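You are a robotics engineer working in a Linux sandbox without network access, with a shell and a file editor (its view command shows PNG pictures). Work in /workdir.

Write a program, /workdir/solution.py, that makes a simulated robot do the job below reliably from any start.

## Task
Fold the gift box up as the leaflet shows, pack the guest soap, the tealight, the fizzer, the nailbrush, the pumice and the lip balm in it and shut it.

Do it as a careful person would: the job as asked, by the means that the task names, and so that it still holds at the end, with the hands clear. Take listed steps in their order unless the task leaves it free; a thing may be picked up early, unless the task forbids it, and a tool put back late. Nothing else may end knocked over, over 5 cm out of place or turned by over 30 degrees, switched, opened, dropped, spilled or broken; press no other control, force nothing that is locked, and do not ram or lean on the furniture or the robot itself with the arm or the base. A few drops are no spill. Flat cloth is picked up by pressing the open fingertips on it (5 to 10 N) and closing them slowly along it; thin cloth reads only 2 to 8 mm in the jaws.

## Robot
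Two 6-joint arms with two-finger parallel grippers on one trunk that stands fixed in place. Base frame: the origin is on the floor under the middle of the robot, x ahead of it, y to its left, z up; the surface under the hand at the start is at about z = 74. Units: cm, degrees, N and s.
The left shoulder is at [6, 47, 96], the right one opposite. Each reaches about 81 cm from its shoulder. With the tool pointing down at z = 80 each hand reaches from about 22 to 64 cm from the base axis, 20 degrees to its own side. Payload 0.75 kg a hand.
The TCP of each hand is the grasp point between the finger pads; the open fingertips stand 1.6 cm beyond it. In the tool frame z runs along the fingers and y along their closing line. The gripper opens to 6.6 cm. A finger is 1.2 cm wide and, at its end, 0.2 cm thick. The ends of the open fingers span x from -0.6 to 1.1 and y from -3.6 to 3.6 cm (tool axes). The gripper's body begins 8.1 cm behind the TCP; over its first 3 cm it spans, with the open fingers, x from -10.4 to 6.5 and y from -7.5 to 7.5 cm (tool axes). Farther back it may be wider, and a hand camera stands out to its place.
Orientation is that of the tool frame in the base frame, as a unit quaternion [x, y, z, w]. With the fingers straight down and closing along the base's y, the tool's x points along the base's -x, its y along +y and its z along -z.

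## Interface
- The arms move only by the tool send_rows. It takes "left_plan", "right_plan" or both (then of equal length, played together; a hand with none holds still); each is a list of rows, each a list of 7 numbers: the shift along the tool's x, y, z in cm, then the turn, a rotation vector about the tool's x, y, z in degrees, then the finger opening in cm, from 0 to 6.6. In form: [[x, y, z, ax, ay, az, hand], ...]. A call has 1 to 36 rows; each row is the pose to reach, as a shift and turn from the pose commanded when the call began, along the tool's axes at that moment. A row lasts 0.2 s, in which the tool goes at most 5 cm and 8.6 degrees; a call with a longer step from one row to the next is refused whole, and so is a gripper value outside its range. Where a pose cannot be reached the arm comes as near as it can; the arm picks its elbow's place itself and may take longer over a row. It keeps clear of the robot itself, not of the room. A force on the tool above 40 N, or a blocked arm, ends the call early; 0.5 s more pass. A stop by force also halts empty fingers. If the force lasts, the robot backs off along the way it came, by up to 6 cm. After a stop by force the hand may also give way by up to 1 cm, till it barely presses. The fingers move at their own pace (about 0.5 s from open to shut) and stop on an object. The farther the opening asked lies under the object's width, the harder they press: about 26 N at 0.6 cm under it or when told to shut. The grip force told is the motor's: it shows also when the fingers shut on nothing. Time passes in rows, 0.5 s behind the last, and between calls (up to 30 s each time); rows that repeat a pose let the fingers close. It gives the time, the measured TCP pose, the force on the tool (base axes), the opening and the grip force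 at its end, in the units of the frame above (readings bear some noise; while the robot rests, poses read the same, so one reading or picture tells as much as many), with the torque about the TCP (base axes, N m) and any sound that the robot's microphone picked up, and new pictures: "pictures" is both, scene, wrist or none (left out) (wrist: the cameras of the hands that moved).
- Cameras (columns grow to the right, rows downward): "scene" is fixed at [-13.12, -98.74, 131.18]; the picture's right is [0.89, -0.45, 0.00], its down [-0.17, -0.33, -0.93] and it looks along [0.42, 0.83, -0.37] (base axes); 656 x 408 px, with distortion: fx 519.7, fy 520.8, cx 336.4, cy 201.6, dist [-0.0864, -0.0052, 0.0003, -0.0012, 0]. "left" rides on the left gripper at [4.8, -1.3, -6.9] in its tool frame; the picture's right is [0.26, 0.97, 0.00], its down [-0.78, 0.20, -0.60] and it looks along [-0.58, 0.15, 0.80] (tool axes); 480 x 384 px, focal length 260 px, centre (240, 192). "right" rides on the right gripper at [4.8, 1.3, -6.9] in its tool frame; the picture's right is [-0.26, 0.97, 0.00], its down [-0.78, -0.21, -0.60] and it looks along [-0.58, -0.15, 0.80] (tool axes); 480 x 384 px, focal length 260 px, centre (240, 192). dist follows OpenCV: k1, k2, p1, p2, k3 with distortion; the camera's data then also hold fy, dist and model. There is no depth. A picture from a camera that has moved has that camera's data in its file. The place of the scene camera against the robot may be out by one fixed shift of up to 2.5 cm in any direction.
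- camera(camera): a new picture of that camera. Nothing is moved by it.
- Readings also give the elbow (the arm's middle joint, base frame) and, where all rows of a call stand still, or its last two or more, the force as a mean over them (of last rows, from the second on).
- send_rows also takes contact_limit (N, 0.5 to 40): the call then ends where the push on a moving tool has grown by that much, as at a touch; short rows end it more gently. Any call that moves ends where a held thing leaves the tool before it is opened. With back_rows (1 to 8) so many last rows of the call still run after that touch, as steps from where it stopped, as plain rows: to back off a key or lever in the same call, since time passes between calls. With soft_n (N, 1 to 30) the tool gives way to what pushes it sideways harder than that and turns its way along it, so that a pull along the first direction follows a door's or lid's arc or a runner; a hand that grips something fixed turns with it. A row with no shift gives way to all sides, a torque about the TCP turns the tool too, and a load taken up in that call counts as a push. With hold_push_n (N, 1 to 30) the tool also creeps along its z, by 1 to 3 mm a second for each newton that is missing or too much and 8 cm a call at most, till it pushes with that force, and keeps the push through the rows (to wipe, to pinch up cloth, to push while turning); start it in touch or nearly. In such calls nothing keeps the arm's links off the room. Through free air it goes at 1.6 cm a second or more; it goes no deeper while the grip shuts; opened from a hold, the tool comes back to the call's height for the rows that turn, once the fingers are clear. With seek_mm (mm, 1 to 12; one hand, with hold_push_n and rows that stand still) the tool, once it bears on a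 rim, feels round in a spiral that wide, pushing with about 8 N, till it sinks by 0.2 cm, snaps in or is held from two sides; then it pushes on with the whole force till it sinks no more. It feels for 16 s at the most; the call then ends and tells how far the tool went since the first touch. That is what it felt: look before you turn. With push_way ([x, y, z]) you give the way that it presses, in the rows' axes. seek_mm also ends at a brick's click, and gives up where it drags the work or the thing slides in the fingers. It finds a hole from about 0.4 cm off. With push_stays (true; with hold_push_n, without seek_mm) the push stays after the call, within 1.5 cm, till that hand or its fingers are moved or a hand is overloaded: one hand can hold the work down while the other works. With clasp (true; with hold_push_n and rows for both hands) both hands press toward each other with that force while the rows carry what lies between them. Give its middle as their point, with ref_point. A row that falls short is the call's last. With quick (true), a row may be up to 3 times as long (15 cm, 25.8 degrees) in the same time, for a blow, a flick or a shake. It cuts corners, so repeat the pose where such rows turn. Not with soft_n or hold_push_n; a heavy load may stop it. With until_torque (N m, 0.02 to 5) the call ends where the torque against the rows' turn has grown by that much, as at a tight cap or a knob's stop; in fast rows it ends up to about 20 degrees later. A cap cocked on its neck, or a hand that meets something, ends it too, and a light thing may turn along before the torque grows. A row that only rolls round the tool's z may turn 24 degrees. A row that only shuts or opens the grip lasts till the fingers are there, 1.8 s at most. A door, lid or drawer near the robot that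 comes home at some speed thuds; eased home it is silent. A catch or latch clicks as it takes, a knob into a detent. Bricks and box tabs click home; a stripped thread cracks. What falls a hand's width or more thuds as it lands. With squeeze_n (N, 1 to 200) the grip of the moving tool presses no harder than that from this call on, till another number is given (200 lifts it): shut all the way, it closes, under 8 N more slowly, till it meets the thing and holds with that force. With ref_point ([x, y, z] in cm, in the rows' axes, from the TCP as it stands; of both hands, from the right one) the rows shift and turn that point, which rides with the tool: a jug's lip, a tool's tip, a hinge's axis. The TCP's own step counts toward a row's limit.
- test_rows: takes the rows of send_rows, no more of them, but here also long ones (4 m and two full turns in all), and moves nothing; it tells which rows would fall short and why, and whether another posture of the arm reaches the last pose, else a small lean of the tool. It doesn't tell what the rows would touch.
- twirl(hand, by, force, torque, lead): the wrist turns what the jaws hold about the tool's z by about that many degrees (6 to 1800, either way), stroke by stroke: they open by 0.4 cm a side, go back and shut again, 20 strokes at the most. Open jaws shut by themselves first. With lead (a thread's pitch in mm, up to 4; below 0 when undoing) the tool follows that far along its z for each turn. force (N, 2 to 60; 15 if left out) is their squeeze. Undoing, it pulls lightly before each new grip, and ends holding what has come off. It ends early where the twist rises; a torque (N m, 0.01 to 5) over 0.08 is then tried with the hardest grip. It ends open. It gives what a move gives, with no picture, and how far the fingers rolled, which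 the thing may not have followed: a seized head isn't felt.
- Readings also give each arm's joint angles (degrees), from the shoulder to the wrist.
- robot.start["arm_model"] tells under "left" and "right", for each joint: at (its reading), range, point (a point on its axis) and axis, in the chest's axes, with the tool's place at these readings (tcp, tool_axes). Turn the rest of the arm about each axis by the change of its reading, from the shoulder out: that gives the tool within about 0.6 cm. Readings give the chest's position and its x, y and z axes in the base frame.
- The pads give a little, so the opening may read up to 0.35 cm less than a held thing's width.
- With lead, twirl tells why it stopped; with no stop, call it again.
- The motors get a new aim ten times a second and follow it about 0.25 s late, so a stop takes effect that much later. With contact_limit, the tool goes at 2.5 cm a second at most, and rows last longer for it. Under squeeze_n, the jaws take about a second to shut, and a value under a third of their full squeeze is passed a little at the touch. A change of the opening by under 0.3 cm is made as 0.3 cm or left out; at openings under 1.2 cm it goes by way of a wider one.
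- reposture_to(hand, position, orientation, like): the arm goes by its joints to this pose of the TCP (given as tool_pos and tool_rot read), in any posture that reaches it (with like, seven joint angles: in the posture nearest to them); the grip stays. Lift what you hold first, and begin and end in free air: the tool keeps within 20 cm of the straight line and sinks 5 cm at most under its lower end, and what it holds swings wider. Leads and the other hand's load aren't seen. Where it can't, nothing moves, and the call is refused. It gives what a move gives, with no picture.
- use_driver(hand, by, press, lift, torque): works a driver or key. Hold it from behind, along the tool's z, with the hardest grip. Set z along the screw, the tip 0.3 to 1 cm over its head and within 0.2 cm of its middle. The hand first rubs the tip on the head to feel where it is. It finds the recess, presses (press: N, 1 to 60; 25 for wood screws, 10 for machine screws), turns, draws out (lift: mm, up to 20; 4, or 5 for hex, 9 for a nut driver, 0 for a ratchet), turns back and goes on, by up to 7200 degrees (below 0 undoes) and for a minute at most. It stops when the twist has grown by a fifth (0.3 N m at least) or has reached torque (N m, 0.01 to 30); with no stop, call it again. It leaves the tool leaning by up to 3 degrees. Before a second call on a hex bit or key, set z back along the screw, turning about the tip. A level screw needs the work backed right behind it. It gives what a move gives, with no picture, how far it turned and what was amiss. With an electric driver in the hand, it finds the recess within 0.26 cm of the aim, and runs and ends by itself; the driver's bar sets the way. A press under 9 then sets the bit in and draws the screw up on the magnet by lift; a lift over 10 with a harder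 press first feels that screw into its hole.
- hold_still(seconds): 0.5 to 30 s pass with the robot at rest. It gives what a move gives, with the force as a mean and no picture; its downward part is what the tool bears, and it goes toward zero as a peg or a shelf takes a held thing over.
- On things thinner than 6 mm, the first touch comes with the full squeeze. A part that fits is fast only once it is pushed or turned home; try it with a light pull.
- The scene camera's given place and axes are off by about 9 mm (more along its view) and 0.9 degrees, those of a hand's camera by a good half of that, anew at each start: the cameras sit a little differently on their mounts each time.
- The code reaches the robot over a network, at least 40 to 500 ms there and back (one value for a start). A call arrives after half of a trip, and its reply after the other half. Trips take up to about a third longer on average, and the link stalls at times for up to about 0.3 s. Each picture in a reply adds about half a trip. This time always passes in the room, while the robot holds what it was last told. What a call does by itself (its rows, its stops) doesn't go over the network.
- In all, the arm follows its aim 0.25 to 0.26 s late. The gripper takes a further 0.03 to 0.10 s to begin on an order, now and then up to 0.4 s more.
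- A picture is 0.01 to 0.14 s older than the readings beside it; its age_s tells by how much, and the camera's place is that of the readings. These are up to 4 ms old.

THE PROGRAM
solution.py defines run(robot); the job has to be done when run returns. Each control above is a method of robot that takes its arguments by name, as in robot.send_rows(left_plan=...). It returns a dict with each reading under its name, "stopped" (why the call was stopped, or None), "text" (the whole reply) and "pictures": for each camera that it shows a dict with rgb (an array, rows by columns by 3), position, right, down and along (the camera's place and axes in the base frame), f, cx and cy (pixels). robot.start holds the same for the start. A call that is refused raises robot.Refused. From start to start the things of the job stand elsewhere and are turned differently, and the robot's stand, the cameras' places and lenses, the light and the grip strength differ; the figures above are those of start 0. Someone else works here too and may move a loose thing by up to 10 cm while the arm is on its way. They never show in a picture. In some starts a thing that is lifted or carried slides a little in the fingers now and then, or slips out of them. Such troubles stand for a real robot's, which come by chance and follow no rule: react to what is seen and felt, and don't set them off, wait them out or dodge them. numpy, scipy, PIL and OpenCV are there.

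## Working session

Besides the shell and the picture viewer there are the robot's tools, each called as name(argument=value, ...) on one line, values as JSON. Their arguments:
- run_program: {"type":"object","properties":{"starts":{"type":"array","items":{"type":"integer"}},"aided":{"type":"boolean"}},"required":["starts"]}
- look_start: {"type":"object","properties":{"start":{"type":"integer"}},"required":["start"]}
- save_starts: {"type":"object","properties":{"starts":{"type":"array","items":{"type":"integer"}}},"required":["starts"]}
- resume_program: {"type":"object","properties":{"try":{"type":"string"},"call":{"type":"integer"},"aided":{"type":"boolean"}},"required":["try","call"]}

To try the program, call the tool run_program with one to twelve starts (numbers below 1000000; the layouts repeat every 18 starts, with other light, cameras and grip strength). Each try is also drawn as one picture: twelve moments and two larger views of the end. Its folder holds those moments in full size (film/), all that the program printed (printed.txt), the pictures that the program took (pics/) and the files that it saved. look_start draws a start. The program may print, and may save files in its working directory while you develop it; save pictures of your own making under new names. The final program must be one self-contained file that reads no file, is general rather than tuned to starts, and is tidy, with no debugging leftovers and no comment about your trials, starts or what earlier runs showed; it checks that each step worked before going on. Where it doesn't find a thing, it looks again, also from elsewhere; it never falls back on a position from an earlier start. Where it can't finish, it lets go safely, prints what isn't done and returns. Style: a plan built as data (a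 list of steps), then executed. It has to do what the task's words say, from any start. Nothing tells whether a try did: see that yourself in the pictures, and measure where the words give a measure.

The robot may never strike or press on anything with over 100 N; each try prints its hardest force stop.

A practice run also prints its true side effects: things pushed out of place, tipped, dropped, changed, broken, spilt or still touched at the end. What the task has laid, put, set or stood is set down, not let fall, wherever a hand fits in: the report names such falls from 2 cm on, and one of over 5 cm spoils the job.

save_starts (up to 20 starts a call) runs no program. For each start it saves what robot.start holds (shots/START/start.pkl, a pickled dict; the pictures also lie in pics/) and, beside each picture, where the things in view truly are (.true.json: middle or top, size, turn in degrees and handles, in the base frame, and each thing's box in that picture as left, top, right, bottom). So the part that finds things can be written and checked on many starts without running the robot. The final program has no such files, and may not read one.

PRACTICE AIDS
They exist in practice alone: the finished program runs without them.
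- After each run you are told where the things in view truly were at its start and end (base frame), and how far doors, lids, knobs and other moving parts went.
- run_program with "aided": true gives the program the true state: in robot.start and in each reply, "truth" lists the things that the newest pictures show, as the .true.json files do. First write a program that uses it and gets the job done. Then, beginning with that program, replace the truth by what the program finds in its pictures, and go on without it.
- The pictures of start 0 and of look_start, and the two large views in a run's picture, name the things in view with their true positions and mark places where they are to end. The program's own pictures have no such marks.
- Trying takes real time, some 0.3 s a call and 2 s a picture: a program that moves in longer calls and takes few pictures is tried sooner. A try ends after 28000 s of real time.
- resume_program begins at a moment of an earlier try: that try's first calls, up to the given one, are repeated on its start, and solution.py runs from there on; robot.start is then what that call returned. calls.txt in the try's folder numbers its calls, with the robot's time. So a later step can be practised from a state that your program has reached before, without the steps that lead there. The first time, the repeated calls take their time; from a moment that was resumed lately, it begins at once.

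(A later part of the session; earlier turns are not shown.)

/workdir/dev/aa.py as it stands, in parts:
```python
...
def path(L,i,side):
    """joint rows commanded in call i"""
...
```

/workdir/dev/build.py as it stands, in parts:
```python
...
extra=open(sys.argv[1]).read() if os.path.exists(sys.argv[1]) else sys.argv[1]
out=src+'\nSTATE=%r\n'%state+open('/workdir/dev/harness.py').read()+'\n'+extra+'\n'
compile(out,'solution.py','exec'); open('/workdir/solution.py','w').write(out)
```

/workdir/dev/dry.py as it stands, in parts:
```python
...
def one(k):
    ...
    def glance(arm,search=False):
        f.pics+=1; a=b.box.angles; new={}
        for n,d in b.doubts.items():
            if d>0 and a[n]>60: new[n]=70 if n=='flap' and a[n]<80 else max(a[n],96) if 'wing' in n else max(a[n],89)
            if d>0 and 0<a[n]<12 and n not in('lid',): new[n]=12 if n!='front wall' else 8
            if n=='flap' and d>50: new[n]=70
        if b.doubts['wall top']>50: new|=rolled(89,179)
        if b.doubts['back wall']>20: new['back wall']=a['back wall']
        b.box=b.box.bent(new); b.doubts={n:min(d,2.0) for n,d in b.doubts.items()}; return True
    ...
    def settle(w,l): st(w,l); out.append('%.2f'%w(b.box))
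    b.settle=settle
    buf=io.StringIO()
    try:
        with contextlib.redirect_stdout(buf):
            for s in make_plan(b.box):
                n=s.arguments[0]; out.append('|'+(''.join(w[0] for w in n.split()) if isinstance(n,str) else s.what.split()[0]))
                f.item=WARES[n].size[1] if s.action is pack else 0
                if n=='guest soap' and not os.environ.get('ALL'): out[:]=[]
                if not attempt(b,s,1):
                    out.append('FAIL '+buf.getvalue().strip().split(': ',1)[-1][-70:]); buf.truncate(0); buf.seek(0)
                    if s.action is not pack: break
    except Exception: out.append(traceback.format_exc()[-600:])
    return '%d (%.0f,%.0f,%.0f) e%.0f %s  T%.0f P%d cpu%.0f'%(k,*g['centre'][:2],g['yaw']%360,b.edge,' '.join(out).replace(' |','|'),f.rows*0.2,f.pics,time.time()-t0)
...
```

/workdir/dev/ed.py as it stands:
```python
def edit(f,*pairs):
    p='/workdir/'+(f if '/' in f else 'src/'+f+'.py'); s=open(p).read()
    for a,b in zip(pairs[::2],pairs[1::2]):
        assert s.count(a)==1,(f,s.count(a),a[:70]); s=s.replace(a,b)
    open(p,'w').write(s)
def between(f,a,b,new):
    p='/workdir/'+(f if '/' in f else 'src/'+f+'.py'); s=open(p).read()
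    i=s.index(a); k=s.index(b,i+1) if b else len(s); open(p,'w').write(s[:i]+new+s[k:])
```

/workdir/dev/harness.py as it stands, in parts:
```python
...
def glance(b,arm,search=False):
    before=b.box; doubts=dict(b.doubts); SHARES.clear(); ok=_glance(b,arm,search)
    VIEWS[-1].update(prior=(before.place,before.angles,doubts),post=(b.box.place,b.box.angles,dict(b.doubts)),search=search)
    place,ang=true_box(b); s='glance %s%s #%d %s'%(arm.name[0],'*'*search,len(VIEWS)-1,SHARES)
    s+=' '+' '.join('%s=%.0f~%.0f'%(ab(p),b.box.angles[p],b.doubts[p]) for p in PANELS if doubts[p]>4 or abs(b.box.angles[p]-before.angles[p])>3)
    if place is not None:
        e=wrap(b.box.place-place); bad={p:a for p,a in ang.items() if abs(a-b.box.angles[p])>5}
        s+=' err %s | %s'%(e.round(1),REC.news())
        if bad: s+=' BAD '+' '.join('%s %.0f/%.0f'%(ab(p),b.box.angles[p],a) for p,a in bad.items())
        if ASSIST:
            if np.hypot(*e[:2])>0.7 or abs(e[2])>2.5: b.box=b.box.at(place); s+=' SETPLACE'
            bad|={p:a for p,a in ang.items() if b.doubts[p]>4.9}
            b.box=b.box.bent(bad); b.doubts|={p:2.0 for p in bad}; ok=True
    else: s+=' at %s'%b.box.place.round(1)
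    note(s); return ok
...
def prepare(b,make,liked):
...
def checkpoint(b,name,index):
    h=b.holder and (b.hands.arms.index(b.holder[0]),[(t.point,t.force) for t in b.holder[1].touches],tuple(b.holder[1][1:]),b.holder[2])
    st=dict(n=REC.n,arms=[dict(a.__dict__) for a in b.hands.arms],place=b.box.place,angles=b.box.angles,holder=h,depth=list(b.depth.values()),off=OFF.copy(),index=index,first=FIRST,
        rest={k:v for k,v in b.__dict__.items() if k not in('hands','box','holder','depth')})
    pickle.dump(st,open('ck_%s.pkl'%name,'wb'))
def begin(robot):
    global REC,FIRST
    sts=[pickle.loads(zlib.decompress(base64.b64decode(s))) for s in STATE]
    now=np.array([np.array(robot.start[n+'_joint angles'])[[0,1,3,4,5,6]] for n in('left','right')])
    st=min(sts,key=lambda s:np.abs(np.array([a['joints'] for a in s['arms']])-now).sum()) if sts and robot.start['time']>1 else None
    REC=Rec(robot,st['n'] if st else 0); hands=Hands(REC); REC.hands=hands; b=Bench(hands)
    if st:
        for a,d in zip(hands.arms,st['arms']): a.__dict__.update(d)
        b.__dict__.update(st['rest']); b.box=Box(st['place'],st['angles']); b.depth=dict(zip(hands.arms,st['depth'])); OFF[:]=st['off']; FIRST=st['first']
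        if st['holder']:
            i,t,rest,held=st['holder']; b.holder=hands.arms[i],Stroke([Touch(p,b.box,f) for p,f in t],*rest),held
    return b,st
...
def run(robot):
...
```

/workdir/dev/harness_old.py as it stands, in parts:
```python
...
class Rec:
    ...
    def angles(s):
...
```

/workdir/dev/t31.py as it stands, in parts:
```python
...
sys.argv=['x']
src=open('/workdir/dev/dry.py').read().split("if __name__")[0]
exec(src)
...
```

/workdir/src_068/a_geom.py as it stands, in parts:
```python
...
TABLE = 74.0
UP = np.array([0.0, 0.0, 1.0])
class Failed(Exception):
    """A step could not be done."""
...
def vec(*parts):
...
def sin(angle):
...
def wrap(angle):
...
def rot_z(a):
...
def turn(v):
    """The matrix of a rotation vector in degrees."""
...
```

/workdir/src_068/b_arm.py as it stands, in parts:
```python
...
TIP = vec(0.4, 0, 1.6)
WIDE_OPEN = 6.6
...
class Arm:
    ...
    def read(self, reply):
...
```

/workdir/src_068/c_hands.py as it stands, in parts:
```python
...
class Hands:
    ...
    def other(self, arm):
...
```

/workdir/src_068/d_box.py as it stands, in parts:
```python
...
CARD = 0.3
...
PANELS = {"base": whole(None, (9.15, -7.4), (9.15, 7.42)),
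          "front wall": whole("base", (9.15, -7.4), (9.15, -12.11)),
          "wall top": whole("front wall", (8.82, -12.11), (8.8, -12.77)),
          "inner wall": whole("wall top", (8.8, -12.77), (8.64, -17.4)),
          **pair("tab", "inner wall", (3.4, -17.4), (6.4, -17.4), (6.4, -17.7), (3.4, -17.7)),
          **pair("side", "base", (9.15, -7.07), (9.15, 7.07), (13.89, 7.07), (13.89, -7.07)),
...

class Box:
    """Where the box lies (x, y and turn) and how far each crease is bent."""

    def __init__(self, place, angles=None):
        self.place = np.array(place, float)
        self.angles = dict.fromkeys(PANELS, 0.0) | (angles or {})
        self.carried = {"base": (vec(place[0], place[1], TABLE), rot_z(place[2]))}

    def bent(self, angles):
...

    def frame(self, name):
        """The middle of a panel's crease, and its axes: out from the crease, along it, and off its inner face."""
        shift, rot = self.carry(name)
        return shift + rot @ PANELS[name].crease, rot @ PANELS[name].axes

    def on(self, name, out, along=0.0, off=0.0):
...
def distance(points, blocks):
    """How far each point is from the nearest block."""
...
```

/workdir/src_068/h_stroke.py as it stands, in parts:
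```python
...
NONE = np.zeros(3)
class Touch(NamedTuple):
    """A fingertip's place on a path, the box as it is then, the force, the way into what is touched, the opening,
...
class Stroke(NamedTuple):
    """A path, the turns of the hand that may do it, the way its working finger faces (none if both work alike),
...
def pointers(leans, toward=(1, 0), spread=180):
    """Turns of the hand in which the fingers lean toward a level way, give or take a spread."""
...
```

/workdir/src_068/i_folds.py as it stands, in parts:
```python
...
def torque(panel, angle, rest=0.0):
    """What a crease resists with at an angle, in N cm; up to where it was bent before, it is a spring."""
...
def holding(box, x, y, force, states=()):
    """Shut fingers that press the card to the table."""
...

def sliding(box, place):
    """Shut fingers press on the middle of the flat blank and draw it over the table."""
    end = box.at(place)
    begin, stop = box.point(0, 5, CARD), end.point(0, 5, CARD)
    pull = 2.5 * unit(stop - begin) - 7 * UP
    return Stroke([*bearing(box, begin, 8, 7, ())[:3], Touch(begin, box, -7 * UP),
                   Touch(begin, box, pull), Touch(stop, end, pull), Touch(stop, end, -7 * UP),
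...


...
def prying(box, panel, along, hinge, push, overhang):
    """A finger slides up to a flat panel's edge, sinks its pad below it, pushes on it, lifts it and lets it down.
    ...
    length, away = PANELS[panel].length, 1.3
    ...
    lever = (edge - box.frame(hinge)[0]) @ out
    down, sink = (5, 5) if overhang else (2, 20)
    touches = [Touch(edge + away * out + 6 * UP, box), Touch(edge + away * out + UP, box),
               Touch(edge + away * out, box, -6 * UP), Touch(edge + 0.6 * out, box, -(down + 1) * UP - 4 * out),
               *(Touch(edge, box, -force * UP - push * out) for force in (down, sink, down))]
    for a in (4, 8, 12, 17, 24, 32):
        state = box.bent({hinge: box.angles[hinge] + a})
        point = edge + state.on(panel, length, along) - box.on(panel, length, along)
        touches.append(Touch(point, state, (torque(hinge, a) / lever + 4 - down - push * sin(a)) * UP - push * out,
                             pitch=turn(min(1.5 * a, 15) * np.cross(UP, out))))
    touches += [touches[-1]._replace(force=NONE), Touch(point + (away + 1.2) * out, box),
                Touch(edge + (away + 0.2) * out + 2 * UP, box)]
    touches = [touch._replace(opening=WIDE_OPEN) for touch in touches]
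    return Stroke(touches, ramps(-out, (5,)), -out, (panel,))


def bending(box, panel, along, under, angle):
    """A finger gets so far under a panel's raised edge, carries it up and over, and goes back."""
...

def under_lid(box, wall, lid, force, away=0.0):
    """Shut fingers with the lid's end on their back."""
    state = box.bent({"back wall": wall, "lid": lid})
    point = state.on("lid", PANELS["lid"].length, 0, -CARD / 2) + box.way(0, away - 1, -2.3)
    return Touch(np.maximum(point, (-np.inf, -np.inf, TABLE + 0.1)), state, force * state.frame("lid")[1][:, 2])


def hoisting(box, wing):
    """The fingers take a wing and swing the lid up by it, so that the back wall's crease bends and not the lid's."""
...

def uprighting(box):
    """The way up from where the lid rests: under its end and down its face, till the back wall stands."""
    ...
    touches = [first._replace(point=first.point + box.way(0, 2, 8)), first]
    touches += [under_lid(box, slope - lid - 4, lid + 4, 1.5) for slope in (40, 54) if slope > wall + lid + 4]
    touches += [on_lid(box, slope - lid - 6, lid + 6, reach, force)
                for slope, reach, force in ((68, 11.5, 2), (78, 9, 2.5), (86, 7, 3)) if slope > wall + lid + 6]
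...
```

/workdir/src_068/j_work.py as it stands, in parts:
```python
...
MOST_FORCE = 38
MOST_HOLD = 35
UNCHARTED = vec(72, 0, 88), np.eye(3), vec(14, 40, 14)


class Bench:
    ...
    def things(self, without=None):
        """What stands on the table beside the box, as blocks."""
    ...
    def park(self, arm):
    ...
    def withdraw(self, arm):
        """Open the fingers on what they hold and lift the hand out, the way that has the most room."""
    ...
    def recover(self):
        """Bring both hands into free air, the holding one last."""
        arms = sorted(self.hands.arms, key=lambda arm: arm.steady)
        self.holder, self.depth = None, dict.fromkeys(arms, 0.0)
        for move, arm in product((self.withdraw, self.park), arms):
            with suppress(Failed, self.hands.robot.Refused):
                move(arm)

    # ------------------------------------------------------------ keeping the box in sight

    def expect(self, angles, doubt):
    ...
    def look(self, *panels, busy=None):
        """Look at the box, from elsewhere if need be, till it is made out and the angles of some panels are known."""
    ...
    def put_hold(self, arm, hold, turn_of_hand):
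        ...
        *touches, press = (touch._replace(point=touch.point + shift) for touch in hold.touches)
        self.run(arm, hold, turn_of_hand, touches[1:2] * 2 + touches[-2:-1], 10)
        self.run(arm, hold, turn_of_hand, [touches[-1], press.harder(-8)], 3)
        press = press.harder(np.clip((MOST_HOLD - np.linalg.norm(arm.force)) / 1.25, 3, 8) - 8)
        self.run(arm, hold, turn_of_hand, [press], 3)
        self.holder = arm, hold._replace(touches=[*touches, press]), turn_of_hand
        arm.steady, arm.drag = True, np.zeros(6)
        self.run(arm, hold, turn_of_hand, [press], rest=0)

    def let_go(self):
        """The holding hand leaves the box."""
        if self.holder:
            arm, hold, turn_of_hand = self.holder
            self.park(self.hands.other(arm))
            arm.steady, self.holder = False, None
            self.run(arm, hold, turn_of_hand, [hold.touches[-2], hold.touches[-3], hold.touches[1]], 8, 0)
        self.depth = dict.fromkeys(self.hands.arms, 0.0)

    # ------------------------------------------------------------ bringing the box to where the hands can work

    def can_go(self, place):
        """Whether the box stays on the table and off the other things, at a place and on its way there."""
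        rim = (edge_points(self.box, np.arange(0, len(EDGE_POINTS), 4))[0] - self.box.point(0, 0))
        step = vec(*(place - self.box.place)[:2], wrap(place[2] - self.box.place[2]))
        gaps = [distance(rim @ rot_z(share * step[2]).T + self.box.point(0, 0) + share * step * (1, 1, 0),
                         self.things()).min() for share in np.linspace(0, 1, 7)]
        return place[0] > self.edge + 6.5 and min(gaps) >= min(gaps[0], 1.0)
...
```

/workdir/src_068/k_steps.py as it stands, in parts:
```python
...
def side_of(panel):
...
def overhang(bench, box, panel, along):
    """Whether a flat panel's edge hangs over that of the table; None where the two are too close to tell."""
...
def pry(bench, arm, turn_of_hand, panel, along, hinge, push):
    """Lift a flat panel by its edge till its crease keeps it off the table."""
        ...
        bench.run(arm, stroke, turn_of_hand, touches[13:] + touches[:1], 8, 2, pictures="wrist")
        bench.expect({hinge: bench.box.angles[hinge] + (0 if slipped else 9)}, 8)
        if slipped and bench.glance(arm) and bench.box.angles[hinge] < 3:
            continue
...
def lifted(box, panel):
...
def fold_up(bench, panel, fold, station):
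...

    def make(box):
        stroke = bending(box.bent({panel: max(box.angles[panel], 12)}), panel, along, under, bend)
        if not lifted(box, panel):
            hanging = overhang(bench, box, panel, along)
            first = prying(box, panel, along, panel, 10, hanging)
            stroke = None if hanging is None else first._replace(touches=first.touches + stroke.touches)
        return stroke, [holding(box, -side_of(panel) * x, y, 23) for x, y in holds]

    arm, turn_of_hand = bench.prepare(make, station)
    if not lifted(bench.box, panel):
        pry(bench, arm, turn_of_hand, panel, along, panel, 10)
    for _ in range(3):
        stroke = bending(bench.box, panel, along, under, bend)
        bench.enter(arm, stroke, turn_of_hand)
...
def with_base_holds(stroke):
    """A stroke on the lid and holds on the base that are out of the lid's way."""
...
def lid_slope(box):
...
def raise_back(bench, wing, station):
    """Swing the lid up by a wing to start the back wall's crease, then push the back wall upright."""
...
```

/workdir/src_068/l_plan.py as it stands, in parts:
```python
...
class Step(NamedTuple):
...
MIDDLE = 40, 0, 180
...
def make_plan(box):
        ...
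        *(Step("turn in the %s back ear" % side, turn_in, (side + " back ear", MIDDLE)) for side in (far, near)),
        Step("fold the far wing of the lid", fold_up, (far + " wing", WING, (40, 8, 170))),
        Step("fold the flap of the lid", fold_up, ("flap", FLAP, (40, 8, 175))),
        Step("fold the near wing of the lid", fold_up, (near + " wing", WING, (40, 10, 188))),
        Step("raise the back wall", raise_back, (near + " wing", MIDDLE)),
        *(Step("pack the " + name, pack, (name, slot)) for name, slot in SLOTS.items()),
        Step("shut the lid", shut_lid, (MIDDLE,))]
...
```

```bash
cd /workdir && grep -n "Box(\|lid_slope\|carried" src/*.py | cut -c1-170; grep -n "def on_lid" -A10 src/i_folds.py; grep -n "def match_box" -A24 src/*.py | cut -d- -f3- | cut -c1-150
```

```text
src/d_box.py:72:        self.carried = {"base": (vec(place[0], place[1], TABLE), rot_z(place[2]))}
src/d_box.py:75:        return Box(self.place, self.angles | angles)
src/d_box.py:78:        return Box(place, self.angles)
src/d_box.py:81:        return self.carried["base"][0] + self.way(x, y, z)
src/d_box.py:84:        return self.carried["base"][1] @ (x, y, z)
src/d_box.py:88:        if name not in self.carried:
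src/d_box.py:92:            self.carried[name] = shift + rot @ (panel.crease - bend @ panel.crease), rot @ bend
src/d_box.py:93:        return self.carried[name]
src/f_track.py:133:        return (Box(x[:3], box.angles | dict(zip(free, x[6:]))),
src/g_survey.py:7:    blank = Box((0, 0, 0))
src/g_survey.py:138:    places = [match_box(evidence, Box((42, 0, angle)), HIGH_ABOVE, 30, 60) for angle in (0, 180)]
src/g_survey.py:149:        traces = [trace_blank(view, match_box(m, Box(place), HIGH_ABOVE, 9, 15)) for view, m in zip(views, maps)]
src/k_steps.py:8:    bench.box = Box(place)
src/k_steps.py:257:    states = sorted((touch.box for touch in stroke.touches), key=lid_slope)[-3:]
src/k_steps.py:262:def lid_slope(box):
src/k_steps.py:268:    if lid_slope(bench.box) < 14:
src/k_steps.py:276:        if lid_slope(bench.box) < 14:
src/k_steps.py:278:    if lid_slope(bench.box) < 35:
src/k_steps.py:286:        if lid_slope(bench.box) < 35:
src/k_steps.py:346:    if lid_slope(bench.box) < TUCKED:
src/k_steps.py:349:        if TUCKED <= lid_slope(bench.box) < LEVEL:
src/k_steps.py:358:    if lid_slope(bench.box) < LEVEL:
src/k_steps.py:560:        stroke = haul.taking(Box((-100, 0, 0)), place)
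166:def on_lid(box, wall, lid, reach, force, away=0.0):
167-    """Shut fingers that press on the lid's outer face."""
168-    state = box.bent({"back wall": wall, "lid": lid})
169-    normal = state.frame("lid")[1][:, 2]
170-    return Touch(state.on("lid", reach, 0, -CARD / 2 - away), state, force * normal, normal)
171-
172-
173-def on_flap(box, lid, flap, away=0.0):
174-    """Shut fingers with the flap's end on their back, where it can slide."""
175-    state, rest, length = box.bent({"back wall": 90, "lid": lid, "flap": flap}), box.angles["flap"], PANELS["flap"].length
176-    end = state.on("flap", length, 0, -CARD / 2)
src/e_view.py:101:def match_box(evidence, box, eye, shift, spin):
    """The place, within a shift and a spin of its own, where the box as seen from an eye best covers a card map."""
    best = -np.inf, None
    for angle in box.place[2] + np.arange(-spin, spin + 0.1, 3):
        mask = np.zeros((65, 65), np.uint8)
        turned = box.at((*box.place[:2], angle))
        for name in PANELS:
            sight = turned.corners(name) - eye
            shadow = eye + sight * (TABLE - eye[2]) / np.minimum(sight[:, 2:], -1)
            cells = (shadow[:, :2] - box.place[:2] + 32)[:, ::-1]
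            cv2.fillConvexPoly(mask, np.round(cells * 16).astype(np.int32), 255, cv2.LINE_AA, 4)
        score = cv2.matchTemplate(evidence, cv2.erode(mask, np.ones((2, 2))) / np.float32(255), cv2.TM_CCORR)
        x, y = np.meshgrid(*(np.arange(n) + 31.5 + c for n, c in zip(score.shape, GRID_CORNER)), indexing="ij")
        away = np.hypot(x - box.place[0], y - box.place[1]) / shift
        score = np.where(away > 1, -np.inf, score - 4 * away ** 2 - 4 * ((angle - box.place[2]) / spin) ** 2)
        k = np.unravel_index(score.argmax(), score.shape)
        if score[k] > best[0]:
            best = score[k], vec(x[k], y[k], wrap(angle))
    return best[1]


LOOKS = np.array([leaning(azimuth, lean, roll) for lean in (8, 22, 36, 50) for azimuth in range(0, 360, 30)
                  for roll in range(-180, 180, 20)])
```

```bash
cd /workdir && python - <<'E'
import sys; sys.path.insert(0,'dev')
from ed import edit,between
between('d_box','class Box:','    def frame(self, name):','''def hinged(shift, rot, name, angle):
    """A shift and turn, with a turn about a panel's crease on the flat blank put before them."""
    panel = PANELS[name]
    bend = turn(angle * vec(panel.axes[1, 0], -panel.axes[0, 0], 0))
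    return shift + rot @ (panel.crease - bend @ panel.crease), rot @ bend


class Box:
    """Where the box lies (x, y and turn), how far each crease is bent, and how far it is tipped back:
    from 0, on its base, to 1, with its lid flat on the table."""

    def __init__(self, place, angles=None, tip=0.0):
        self.place = np.array(place, float)
        self.angles = dict.fromkeys(PANELS, 0.0) | (angles or {})
        self.tip = tip
        self.slope = self.angles["back wall"] + self.angles["lid"]
        base = self.origin, self.axes = vec(place[0], place[1], TABLE), rot_z(place[2])
        if tip:
            back = min(tip * self.slope, self.angles["back wall"])
            base = hinged(*hinged(*base, "lid", back - tip * self.slope), "back wall", -back)
        self.carried = {"base": base}

    def bent(self, angles):
        return Box(self.place, self.angles | angles, self.tip)

    def at(self, place):
        return Box(place, self.angles, self.tip)

    def tipped(self, tip):
        return Box(self.place, self.angles, tip)

    def point(self, x, y, z=0.0):
        return self.origin + self.way(x, y, z)

    def way(self, x, y, z=0.0):
        return self.axes @ (x, y, z)

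    def carry(self, name):
        """The shift and turn that take a panel's points on the flat blank to where they are now."""
        if name not in self.carried:
            self.carried[name] = hinged(*self.carry(PANELS[name].parent), name, self.angles[name])
        return self.carried[name]

''')
edit('f_track','(Box(x[:3], box.angles | dict(zip(free, x[6:]))),','(Box(x[:3], box.angles | dict(zip(free, x[6:])), box.tip),')
edit('i_folds','''def sliding(box, place):''','''def pinning(box, x, y, force):
    """Shut fingers that press the raised lid down to the table; the box tips back after it."""
    def at(tip, away, press=0.0, opening=0.0):
        state = box.tipped(tip)
        normal = state.frame("lid")[1][:, 2]
        return Touch(state.on("lid", y - PANELS["lid"].crease[1], x, CARD / 2 + away), state, -press * normal, -normal,
                     opening, turn(0.6 * (1 - tip) * box.slope * box.way(1, 0)))

    first = at(0, 3)
    first = first._replace(point=first.point + 5 * UP)
    touches = [first._replace(opening=WIDE_OPEN), first, at(0, 1.5), at(0.25, 0.7), at(0.5, 0.7), at(0.75, 0.7), at(1, 0.7)]
    return Stroke([*touches, at(1, 0, 5), at(1, 0, force)], pointers((10, 20, 30, 38)))


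def sliding(box, place):''',
'''    down, sink = (5, 5) if overhang else (2, 20)
    touches = [Touch(edge + away * out + 6 * UP, box), Touch(edge + away * out + UP, box),
''','''    down, sink = (5, 5) if overhang else (2, 20)
    long = hinge == "back wall"

    def at(a):
        state = box.bent({hinge: box.angles[hinge] + a})
        return Touch(edge + state.on(panel, length, along) - box.on(panel, length, along), state,
                     (torque(hinge, a) / lever + 4 - down - push * sin(a)) * UP - push * out,
                     pitch=turn(min(1.5 * a, 15) * np.cross(UP, out)))

    touches = [Touch(edge + away * out + (10 if long else 6) * UP, box), Touch(edge + away * out + UP, box),
''',
'''    for a in (4, 8, 12, 17, 24, 32):
        state = box.bent({hinge: box.angles[hinge] + a})
        point = edge + state.on(panel, length, along) - box.on(panel, length, along)
        touches.append(Touch(point, state, (torque(hinge, a) / lever + 4 - down - push * sin(a)) * UP - push * out,
                             pitch=turn(min(1.5 * a, 15) * np.cross(UP, out))))
    touches += [touches[-1]._replace(force=NONE), Touch(point + (away + 1.2) * out, box),
                Touch(edge + (away + 0.2) * out + 2 * UP, box)]
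''','''    if long:
        touches += map(at, (4, 10, 18, 28, 38, 48))
        touches += [touch._replace(point=touch.point - 1.2 * UP, force=NONE) for touch in map(at, (38, 26))]
        touches.append(touches[-1]._replace(point=touches[-1].point + 4 * out))
    else:
        touches += map(at, (4, 8, 12, 17, 24, 32))
        touches += [touches[-1]._replace(force=NONE), Touch(touches[-1].point + (away + 1.2) * out, box),
                    Touch(edge + (away + 0.2) * out + 2 * UP, box)]
''',
'''    """Shut fingers with the lid's end on their back."""
    state = box.bent({"back wall": wall, "lid": lid})
    point = state.on("lid", PANELS["lid"].length, 0, -CARD / 2) + box.way(0, away - 1, -2.3)
''','''    """Shut fingers with the lid's end on their back, or that of its flap while it is flat."""
    state, end = box.bent({"back wall": wall, "lid": lid}), "flap" if box.angles["flap"] < 40 else "lid"
    point = state.on(end, PANELS[end].length, 0, -CARD / 2) + box.way(0, away - 1, -2.3)
''',
'''    touches += [under_lid(box, slope - lid - 4, lid + 4, 1.5) for slope in (40, 54) if slope > wall + lid + 4]
''','''    touches += [under_lid(box, wall, lid, 0)] if wall + lid < 35 else []
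    touches += [under_lid(box, slope - lid - 4, lid + 4, 1.5) for slope in (28, 40, 54) if slope > wall + lid + 4]
''')
between('i_folds','def hoisting(box, wing):','def uprighting(box):','')
edit('j_work','''        arms = sorted(self.hands.arms, key=lambda arm: arm.steady)
        self.holder, self.depth''','''        arms = sorted(self.hands.arms, key=lambda arm: arm.steady)
        if self.holder and self.box.tip:
            with suppress(Failed, self.hands.robot.Refused):
                self.withdraw(self.hands.other(self.holder[0]))
                self.let_go()
            self.box = self.box.tipped(0)
        self.holder, self.depth''',
'''        self.run(arm, hold, turn_of_hand, touches[1:2] * 2 + touches[-2:-1], 10)
''','''        self.holder, self.box = (arm, hold._replace(touches=[*touches, press]), turn_of_hand), self.box.tipped(press.box.tip)
        self.run(arm, hold, turn_of_hand, touches[1:2] + touches[1:-1], 6 if self.box.tip else 10)
''',
'''        self.holder = arm, hold._replace(touches=[*touches, press]), turn_of_hand
        arm.steady, arm.drag = True, np.zeros(6)
        self.run(arm, hold, turn_of_hand, [press], rest=0)
''','''        self.holder[1].touches[-1], arm.steady, arm.drag = press, True, np.zeros(6)
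        self.run(arm, hold, turn_of_hand, [press], rest=0)
        self.doubts |= ROCKED if self.box.tip else {}
''',
'''        if self.holder:
            arm, hold, turn_of_hand = self.holder
            self.park(self.hands.other(arm))
            arm.steady, self.holder = False, None
            self.run(arm, hold, turn_of_hand, [hold.touches[-2], hold.touches[-3], hold.touches[1]], 8, 0)
        self.depth = dict.fromkeys(self.hands.arms, 0.0)
''','''        self.depth = dict.fromkeys(self.hands.arms, 0.0)
        if self.holder:
            (arm, hold, turn_of_hand), tipped = self.holder, self.box.tip
            self.park(self.hands.other(arm))
            arm.steady, self.holder, self.box = False, None, self.box.tipped(0)
            self.run(arm, hold, turn_of_hand, hold.touches[-2:0:-1], 6 if tipped else 8, 0)
            if tipped:
                self.doubts |= ROCKED
                self.look()
''','MOST_HOLD = 35\n','MOST_HOLD = 35\nROCKED = {"back wall": 4.5, "lid": 3.0}\n')
edit('k_steps','''        bench.expect({hinge: bench.box.angles[hinge] + (0 if slipped else 9)}, 8)
''','''        bench.expect({hinge: bench.box.angles[hinge] + (0 if slipped else 9)}, 30 if hinge == "back wall" else 8)
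''',
'''    def make(box):
        stroke = bending(box.bent({panel: max(box.angles[panel], 12)}), panel, along, under, bend)
        if not lifted(box, panel):
            hanging = overhang(bench, box, panel, along)
            first = prying(box, panel, along, panel, 10, hanging)
            stroke = None if hanging is None else first._replace(touches=first.touches + stroke.touches)
        return stroke, [holding(box, -side_of(panel) * x, y, 23) for x, y in holds]
''','''    def make(box):
        laid = box.tipped(1)
        stroke = bending(laid.bent({panel: max(box.angles[panel], 12)}), panel, along, under, bend)
        if not lifted(laid, panel):
            hanging = overhang(bench, laid, panel, along)
            first = prying(laid, panel, along, panel, 10, hanging)
            stroke = None if hanging is None else first._replace(touches=first.touches + stroke.touches)
        if PANELS[panel].parent == "base":
            return stroke, [holding(box, -side_of(panel) * x, y, 23) for x, y in holds]
        under_lid = np.array([box.point(x, y) for x in range(-12, 13, 2) for y in range(12, 31, 2)])
        return stroke, [pinning(box.bent({panel: least}), -side_of(panel) * x, y, 23) for x, y in holds
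                        if distance(under_lid, bench.things()).min() > 0.8]
'''.replace('under_lid','lid_area'),
'key=lid_slope)[-3:]','key=lambda box: box.slope)[-3:]')
between('k_steps','def lid_slope(box):','    if lid_slope(bench.box) < 35:\n        arm','''def raise_back(bench, station):
    """Pry the lid up by its flap's edge to start the back wall's crease, then push the back wall upright."""
    def make(box):
        if overhang(bench, box, "flap", 0) is not False:
            return None, []
        return with_base_holds(prying(box, "flap", 0, "back wall", 8, False))

    if bench.box.slope < 9:
        pry(bench, *bench.prepare(make, station), "flap", 0, "back wall", 8)
        if bench.box.slope < 9:
            raise Failed("the back wall stays flat")
''')
s=open('src/k_steps.py').read().replace('lid_slope(bench.box)','bench.box.slope'); open('src/k_steps.py','w').write(s)
edit('l_plan','''        Step("raise the back wall", raise_back, (near + " wing", MIDDLE)),
''','','''        Step("fold the far wing''','''        Step("raise the back wall", raise_back, ((40, 8, 180),)),
        Step("fold the far wing''')
edit('dev/harness.py',"[(t.point,t.force) for t in b.holder[1].touches]","[(t.point,t.force,t.into,t.opening,t.pitch,t.box.tip) for t in b.holder[1].touches]",
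"angles=b.box.angles,holder=h","angles=b.box.angles,tip=b.box.tip,holder=h","b.box=Box(st['place'],st['angles']);","b.box=Box(st['place'],st['angles'],st.get('tip',0));",
"[Touch(p,b.box,f) for p,f in t]","[Touch(p,b.box.tipped(r[3] if r else 0),f,*r[:3]) for p,f,*r in t]",
"    if place is not None:\n        e=wrap(b.box.place-place)","    if place is not None:\n        if b.box.tip: place=place+vec(*(b.box.point(0,0)-b.box.carry('base')[0])[:2],0); s+=' TIP'\n        e=wrap(b.box.place-place)")
edit('dev/dry.py',"            if d>0 and 0<a[n]<12 and n not in('lid',): new[n]=12 if n!='front wall' else 8","            if d>0 and 0<a[n]<12 and n not in('lid','back wall'): new[n]=12 if n!='front wall' else 8",
"new['back wall']=a['back wall']","new|={'back wall':16} if a['back wall']<20 else {'back wall':40,'lid':11}",
"if n=='guest soap' and not os.environ.get('ALL'): out[:]=[]","if s.action is raise_back and not os.environ.get('ALL'): out[:]=[]\n                if s.action is pack and os.environ.get('SHORT'): break")
E
grep -n "lid_slope" src/*.py; SHORT=1 timeout 560 python dev/dry.py 0 1 2 3 2>&1 | cut -c1-400
```

```text
0 (42,11,179) e26 0.94 0.94|lw ->(40,8,170) 0.44|f 0.31|rw ->(40,15,200) 0.38|gs  T690 P56 cpu41
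1 (50,-15,14) e25 0.99 0.90|rw ->(40,-8,10) 0.44|f ->(42,-10,10) 0.35|lw ->(40,-15,340) 0.38|gs  T702 P58 cpu51
2 (44,-5,172) e25 0.80 0.77|lw ->(40,8,170) 0.44|f 0.31|rw ->(37,8,190) 0.18|gs  T661 P54 cpu30
3 (43,5,164) e27 0.74 0.77|lw ->(40,8,170) 0.44|f 0.31|rw ->(40,15,200) 0.38|gs  T681 P56 cpu27
```

```bash
cd /workdir && python dev/build.py "STEPS=4; SPY=(7,8); TRIES=3" 067_start92:7; grep "== step\|charted" runs/067_start92/log.txt | head -9 | cut -c1-120
```

```text
067_start92 resume call 209
19 49 charted [ 44.34  -4.86 172.43] off [0.34 0.04 0.43] edge 25.800000000000008 leaflet [90.18 -5.45 83.36] {'tea': [4
19 49 == step 0 fold up the near side
58 130 == step 1 fold up the far side
96 213 == step 2 turn in the left front ear
108 248 == step 3 turn in the right front ear
125 298 == step 4 roll the front wall over and lock it
173 411 == step 5 turn in the left back ear
186 446 == step 6 turn in the right back ear
209 504 == step 7 fold the far wing of the lid
```

resume_program(try="067_start92", call=209, aided=true)

```text
start 92: the program ran to its end; ended at 980 s after 163 calls; force stops 0; side effects: none; picture: runs/071_start92/film.png
truly, at the start (base frame, cm): gift box middle [44.0, -4.9, 74.1], turned 172.0 degrees; guest soap middle [44.0, 30.3, 74.9], turned -146.0 degrees; gift box inside top [44.0, -5.1, 74.3], turned 172.0 degrees; tealight middle [43.7, 20.1, 74.8], turned 145.0 degrees; fizzer middle [55.6, 30.8, 74.9], turned -121.0 degrees; nailbrush middle [61.4, -27.0, 74.9], turned 167.0 degrees; pumice middle [54.0, -47.4, 74.9], turned -47.0 degrees; lip balm middle [44.1, -40.2, 74.9], turned 29.0 degrees; gift box lid middle [41.4, -23.8, 74.1], turned to 0.0 degrees (shut 90.0, open 0.0); gift box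 lid flap middle [40.1, -32.5, 74.1], turned to 0.0 degrees (shut 90.0, open 0.0); gift box right lid wing middle [31.0, -22.6, 74.1], turned to 0.0 degrees (shut 90.0, open 0.0); gift box back wall middle [42.7, -14.6, 74.1], turned to -0.0 degrees (shut 90.0, open 0.0); gift box left lid wing middle [51.7, -25.5, 74.1], turned to 0.0 degrees (shut 90.0, open 0.0); gift box right back ear middle [31.3, -12.9, 74.1], turned to 0.0 degrees (shut 90.0, open 0.0); gift box left back ear middle [54.1, -16.1, 74.1], turned to 0.0 degrees (shut 90.0, open 0.0); gift box right front ear middle [34.0, 6.6, 74.1], turned to -0.0 degrees (shut 90.0, open 0.0)
truly, at the end (base frame, cm): gift box middle [41.1, 9.3, 74.1], turned -179.0 degrees; guest soap middle [44.0, 30.3, 74.9], turned -146.0 degrees; gift box inside top [41.1, 9.2, 74.3], turned -179.0 degrees; tealight middle [43.7, 20.1, 74.8], turned 145.0 degrees; fizzer middle [55.6, 30.8, 74.9], turned -121.0 degrees; nailbrush middle [61.4, -27.0, 74.9], turned 167.0 degrees; pumice middle [54.0, -47.4, 74.9], turned -47.0 degrees; lip balm middle [44.1, -40.2, 74.9], turned 29.0 degrees; gift box lid flap middle [41.5, -11.6, 86.5], turned to 63.2 degrees (shut 90.0, open 0.0); gift box wall top middle [40.9, 16.4, 78.9], turned to 80.9 degrees (shut 90.0, open 0.0); gift box front wall middle [40.9, 16.8, 76.5], turned to 89.5 degrees (shut 90.0, open 0.0); gift box inner wall middle [40.9, 16.0, 76.6], turned to 98.1 degrees (shut 90.0, open 0.0); gift box lid middle [41.4, -7.5, 79.7], turned to 39.2 degrees (shut 90.0, open 0.0); gift box right lid wing middle [32.7, -6.6, 81.2], turned to 91.5 degrees (shut 90.0, open 0.0); gift box left lid wing middle [50.0, -6.3, 81.2], turned to 92.4 degrees (shut 90.0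, open 0.0); gift box right side middle [32.0, 9.1, 76.5], turned to 91.2 degrees (shut 90.0, open 0.0)
truly, parts that move: gift box lid turns from 90 (shut) to 0 (open) degrees: 0 at the start, 0 to 113 on the way, 39.2 at the end; gift box lid flap turns from 90 (shut) to 0 (open) degrees: 0 at the start, 0 to 120.9 on the way, 63.2 at the end; gift box right lid wing turns from 90 (shut) to 0 (open) degrees: 0 at the start, 0 to 172 on the way, 91.5 at the end; gift box back wall turns from 90 (shut) to 0 (open) degrees: -0 at the start, -0.4 to 31.9 on the way, 7.1 at the end; gift box left lid wing turns from 90 (shut) to 0 (open) degrees: 0 at the start, 0 to 172 on the way, 92.4 at the end; gift box right back ear turns from 90 (shut) to 0 (open) degrees: 0 at the start, -78.9 to 167.3 on the way, 87.9 at the end; gift box left back ear turns from 90 (shut) to 0 (open) degrees: 0 at the start, -77.3 to 158.5 on the way, 82.7 at the end; gift box right front ear turns from 90 (shut) to 0 (open) degrees: -0 at the start, -78.9 to 170 on the way, 89.6 at the end
233 raise the back wall: the back wall stays flat.
248 raise the back wall: the back wall sinks back.
reached step 11, call 372, t 980, real 829
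```

```bash
cd /workdir && cp final_068.py solution.py; d=$(ls -d runs/071*); grep -v " spy " $d/log.txt | cut -c1-170 | head -90
```

```text
209 504 == step 7 raise the back wall
212 514 glance l #0 [np.float64(0.83)]  err [ 0.  -0.   0.2] |  BAD WT 90/81 IW 89/98
217 524 glance r #1 [np.float64(1.0)]  err [ 0.1 -0.1 -0.1] |  BAD WT 90/81 IW 89/98
217 524 prepared right q [ 24.  16. 110.  10.  54.  26.] hold [  51.   48.   83.   14.   34. -131.]
218 527    miss [0.34 0.12 0.29] F [ 5.  3. 23.]
219 529    miss [0.35 0.17 0.  ] F [ 6.  1. 19.]
220 531    miss [ 0.3  -0.09  0.14] F [ 0.  9. -2.]
223 550    miss [ 0.95 -1.45  0.22] F [ 2.  3. -4.]
225 557 glance r* #2 [np.float64(0.94)] BW=-2~3 err [-0.1  0.2  0.1] |  BAD WT 90/81 IW 89/98
227 563    miss [0.25 0.17 0.03] F [ 1.  2. 18.]
228 565    miss [ 0.33  0.21 -0.02] F [ 4. 12. -3.]
231 584    miss [ 0.88 -1.36  0.08] F [-0.  2. -3.]
232 588 glance r #3 [np.float64(0.96)] BW=17~3 lid=-3~3 err [0.2 0.  0.1] |  BAD WT 90/81 IW 89/98 BW 17/8
233 590 glance r* #4 [np.float64(0.89)] BW=11~2 err [-0.2  0.1 -0.1] |  BAD WT 90/81 IW 89/98 lid -3/8
233 590 ## Trying to raise the back wall: the back wall stays flat.
237 601 glance r* #5 [np.float64(0.79)]  err [-0.3 -0.2  0.1] |  BAD WT 90/81 lid 0/8
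239 609 glance l #6 [np.float64(1.0)]  err [0.1 0.2 0.3] |  BAD WT 90/81 IW 89/98
244 619 glance r #7 [np.float64(0.87)] lid=4~2 err [-0.1  0.1 -0.6] |  BAD WT 90/81 IW 89/98 LFE 82/90
244 619 prepared right q [ -9.  21. 122.  64.  67. -36.] hold [ 54.  48.  84.  -5.  31. 137.]
248 639 glance r* #8 [np.float64(0.83)] BW=15~3 lid=0~4 err [-0.   0.2 -0.1] |  BAD WT 90/81 IW 89/98 LFE 82/90 lid 0/51
248 639 ## Trying to raise the back wall: the back wall sinks back.
252 650 glance l* #9 [np.float64(0.66)] lid=4~3 err [-0.2  0.2  0. ] |  BAD WT 90/81 IW 89/98 lid 4/51
253 653 glance l #10 [np.float64(1.0)]  err [-0.   0.2  0.2] |  BAD WT 89/81 IW 89/98
258 664 glance r #11 [np.float64(0.28)]  err [-0.   0.2  0.2] |  BAD WT 89/81 IW 89/98 lid 4/51
259 666 glance r* #12 [np.float64(0.69)]  err [-0.2  0.1 -0.2] |  BAD WT 89/81 IW 89/98
260 668 prepared right q [ -8.  17. 122.  64.  68. -50.] hold [ 55.  48.  84.  -5.  31. 137.]
264 688 glance r* #13 [np.float64(0.19), np.float64(0.05)] BW=40~25 err [-0.3  0.2 -0.2] |  BAD WT 89/81 IW 89/98 BW 40/15 lid 5/72
265 691 glance r* #14 [np.float64(0.67)] BW=45~2 lid=10~2 err [-0.1  0.1  0.1] |  BAD WT 89/81 IW 89/98 BW 45/12
265 691 == step 8 fold the far wing of the lid
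267 695 shift [ 40.3  -0.6 179.5] -> [ 40.    7.5 170. ]
268 701 glance l #15 [np.float64(0.65)] RS=91~2 BW=41~2 err [ 0.1  0.2 -0.2] |  BAD WT 89/81 IW 89/98 BW 41/12 lid 7/56
275 714 glance r* #16 [np.float64(0.72)]  err [-0.2  0.3  0.7] |  BAD WT 89/81 IW 89/98 BW 38/12 lid 6/56
277 722 glance l #17 [np.float64(0.5)]  err [-0.2 -0.2  0.9] |  BAD WT 89/81 BW 39/12 lid 7/56
282 735 glance r #18 [np.float64(0.61)] BW=42~3 TIP err [-0.4 -0.2  0.8] |  BAD IW 89/98 LFE 82/90 BW 42/10 lid 9/31
282 735 prepared right q [ 25.  37.  95.  70.  44. -98.] hold [59. 58. 69. 27. 34. 32.]
283 738    miss [ 0.07 -0.03  0.31] F [16. 14. 19.]
284 740    miss [ 0.03  0.13 -0.04] F [ 6.  7. 14.]
285 743    miss [-0.   -0.06  0.06] F [-6.  4. -2.]
286 747    miss [ 2.03 -1.39  0.18] F [-6. -4. -5.]
287 751 glance r #19 [np.float64(0.61)] LW=5~5 TIP err [-0.3 -0.   1.2] |  BAD IW 89/98 LFE 82/90 BW 42/10 lid 9/31 LW 5/12
288 753 glance r* #20 [np.float64(0.76)] FW=81~2 BW=37~2 lid=14~2 LW=1~4 TIP err [-0.3 -0.3  0.7] |  BAD FW 81/90 WT 89/81 IW 89/98 BW 37/10 lid 14/31 LW 1/12
290 758    miss [ 0.    0.13 -0.03] F [ 7.  6. 13.]
291 761    miss [ 0.21 -0.42  0.11] F [-8.  5.  0.]
292 766    miss [ 0.94 -0.78  0.02] F [-14.  -2.  -4.]
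294 772 glance r* #21 [np.float64(0.56)] LBE=87~2 BW=30~2 LW=19~3 TIP err [-0.6  0.5  1.7] |  BAD FW 81/90 WT 89/81 IW 89/98 BW 30/10 lid 12/31
298 782    miss [ 0.22 -0.32  0.3 ] F [-12.  -0.  -1.]
299 782    miss [ 0.65 -0.3  -0.12] F [-9. -0. -2.]
300 784    miss [ 1.39 -0.73 -0.23] F [-5. -2.  3.]
301 784    miss [ 1.26 -0.71 -0.43] F [-1. -3.  6.]
302 786    miss [ 0.87 -0.61 -0.06] F [ 4.  3. 15.]
304 792 glance r* #22 [np.float64(0.53)] LW=93~2 TIP err [-0.3  0.6  0.8] |  BAD WT 89/81 IW 89/98 BW 29/10 lid 14/31
304 792 == step 9 fold the flap of the lid
307 802 glance l* #23 [np.float64(0.69)] BW=25~2 err [-0.1 -0.1 -0. ] |  BAD FW 82/90 WT 89/81 IW 89/98 LFE 82/90
308 807 glance l #24 [np.float64(0.79)] lid=17~2 err [-0.5  0.5  1.2] | BW=9 LLW=92 lid=41 BAD WT 89/81 IW 89/98 BW 27/9 lid 17/41
313 818 glance r #25 [np.float64(1.0)] BW=27~4 TIP err [-0.1 -0.3  0.3] | BW=10 lid=28 RS=91 BAD FW 82/90 WT 89/81 IW 89/98 BW 27/10 lid 17/28
313 818 prepared right q [ 36.  23. 108.  14.  51.  44.] hold [ 56.  57.  70.  29.  35. -92.]
314 821    miss [0.2  0.27 0.26] F [ 3.  6. 22.]
315 823    miss [ 0.24  0.23 -0.  ] F [ 2.  2. 17.]
316 825    miss [ 0.46 -0.08  0.04] F [ 3. 12. -3.]
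317 830    miss [ 0.43 -0.37  0.34] F [ 2.  9. -6.]
319 836 glance r* #26 [np.float64(0.88)] BW=21~3 flap=17~3 TIP err [-0.1  0.3  0.2] | LF=16 BAD FW 82/90 WT 89/81 IW 89/98 BW 21/10 lid 18/28
322 844    miss [ 0.23 -0.64  0.28] F [ 2. 11.  4.]
323 844    miss [ 0.24 -0.46  0.22] F [ 5. 10.  4.]
324 845    miss [ 0.2  -0.36  0.22] F [ 5. 10.  4.]
325 846    miss [ 0.17 -0.3   0.22] F [ 6. 10.  7.]
326 847    miss [ 0.16 -0.2   0.17] F [4. 9. 6.]
328 853 glance r* #27 [np.float64(0.95)] flap=65~2 TIP err [-0.2  0.3  0.2] | LF=63 BAD FW 82/90 WT 89/81 IW 89/98 BW 20/10 lid 18/28
328 853 == step 10 fold the near wing of the lid
331 862 glance l* #28 [np.float64(0.55)] BW=14~2 err [-0.4 -0.1  0.3] |  BAD FW 84/90 WT 89/81 IW 89/98
331 862 shift [ 39.4   6.9 171.7] -> [ 41.5  10.  180. ]
332 885 glance l #29 [np.float64(0.86)] RS=90~2 err [-0.1  0.1 -0. ] | BW=8 lid=39 BAD FW 84/90 WT 89/81 IW 89/98 BW 16/8 lid 21/39
339 896 glance l* #30 [np.float64(0.87)] lid=26~2 err [ 0.  -0.1 -0.6] |  BAD FW 84/90 WT 89/81 IW 89/98 flap 69/63
340 900 glance l #31 [np.float64(0.81)]  err [-0.6 -0.   0.6] | lid=40 BAD FW 84/90 WT 89/81 IW 89/98 BW 17/8 lid 28/40 flap 68/63
345 913 glance r #32 [np.float64(0.94)] BW=17~4 TIP err [-0.1 -0.2  0.3] | BW=9 lid=33 BAD FW 84/90 WT 89/81 IW 89/98 BW 17/9
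345 913 prepared right q [ 44.  23. 122.  91.  26.  58.] hold [53. 58. 65. 11. 43. 14.]
346 916    miss [0.22 0.35 0.24] F [ 8. 18. 27.]
347 919    miss [-2.87  1.1   0.51] F [ 1. -1. -4.]
349 925 glance r* #33 [np.float64(0.81)] BW=15~3 TIP err [-0.3  0.2  0.3] |  BAD WT 89/81 IW 89/98 BW 15/9 lid 27/32
351 930    miss [0.04 0.31 0.06] F [ 6. 16. 22.]
352 933    miss [-0.22  0.29  0.03] F [12.  0. -6.]
353 938    miss [-0.09  0.36 -0.03] F [13.  2. -5.]
355 943 glance r* #34 [np.float64(0.75)] RW=9~7 TIP err [-0.1  0.4 -0.7] | lid=32 RLW=12 BAD WT 89/81 IW 89/98 BW 14/9 lid 26/32
356 946 glance r* #35 [np.float64(0.9)] RW=9~2 TIP err [-0.2  0.2 -0.3] |  BAD WT 89/81 IW 89/98
359 954    miss [-0.68 -0.09  0.58] F [10. -0.  5.]
360 955    miss [-0.62  0.05  0.31] F [10. -0.  6.]
362 956    miss [-0.68  0.09  0.14] F [ 6. -1.  6.]
364 958    miss [-0.41  0.16 -0.18] F [7. 3. 8.]
366 960    miss [-0.26  0.18 -0.1 ] F [ 3.  4. 10.]
368 968 glance r* #36 [np.float64(0.77)] RW=94~2 TIP err [-0.3  0.3 -0.3] | RLW=92 BAD WT 89/81 IW 89/98
371 978 glance l* #37 [np.float64(0.75)] BW=13~2 err [ 0.  -0.1  0.5] | BW=7 BAD WT 89/81 IW 89/98 BW 13/7
```

```bash
cd /workdir; ls; cmp solution.py final_068.py && echo same; wc -l src/*.py; ls runs | tail -20
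```

```text
__pycache__
dev
exp
final_064.py
final_068.py
pics
runs
shots
solution.py
src
src_055
src_056
src_061
src_062
src_063
src_064
src_066
src_068
src_old
start0
v
same
   104 src/a_geom.py
   135 src/b_arm.py
   125 src/c_hands.py
   187 src/d_box.py
   152 src/e_view.py
   163 src/f_track.py
   159 src/g_survey.py
   179 src/g_table.py
   105 src/h_stroke.py
   286 src/i_folds.py
   383 src/j_work.py
   574 src/k_steps.py
    68 src/l_plan.py
  2620 total
067_start93
067_start94
067_start95
067_start96
067_start97
068_start100
068_start101
068_start102
068_start103
068_start104
068_start105
068_start106
068_start107
068_start108
068_start109
068_start98
068_start99
069_start99
070_start99
071_start92
```

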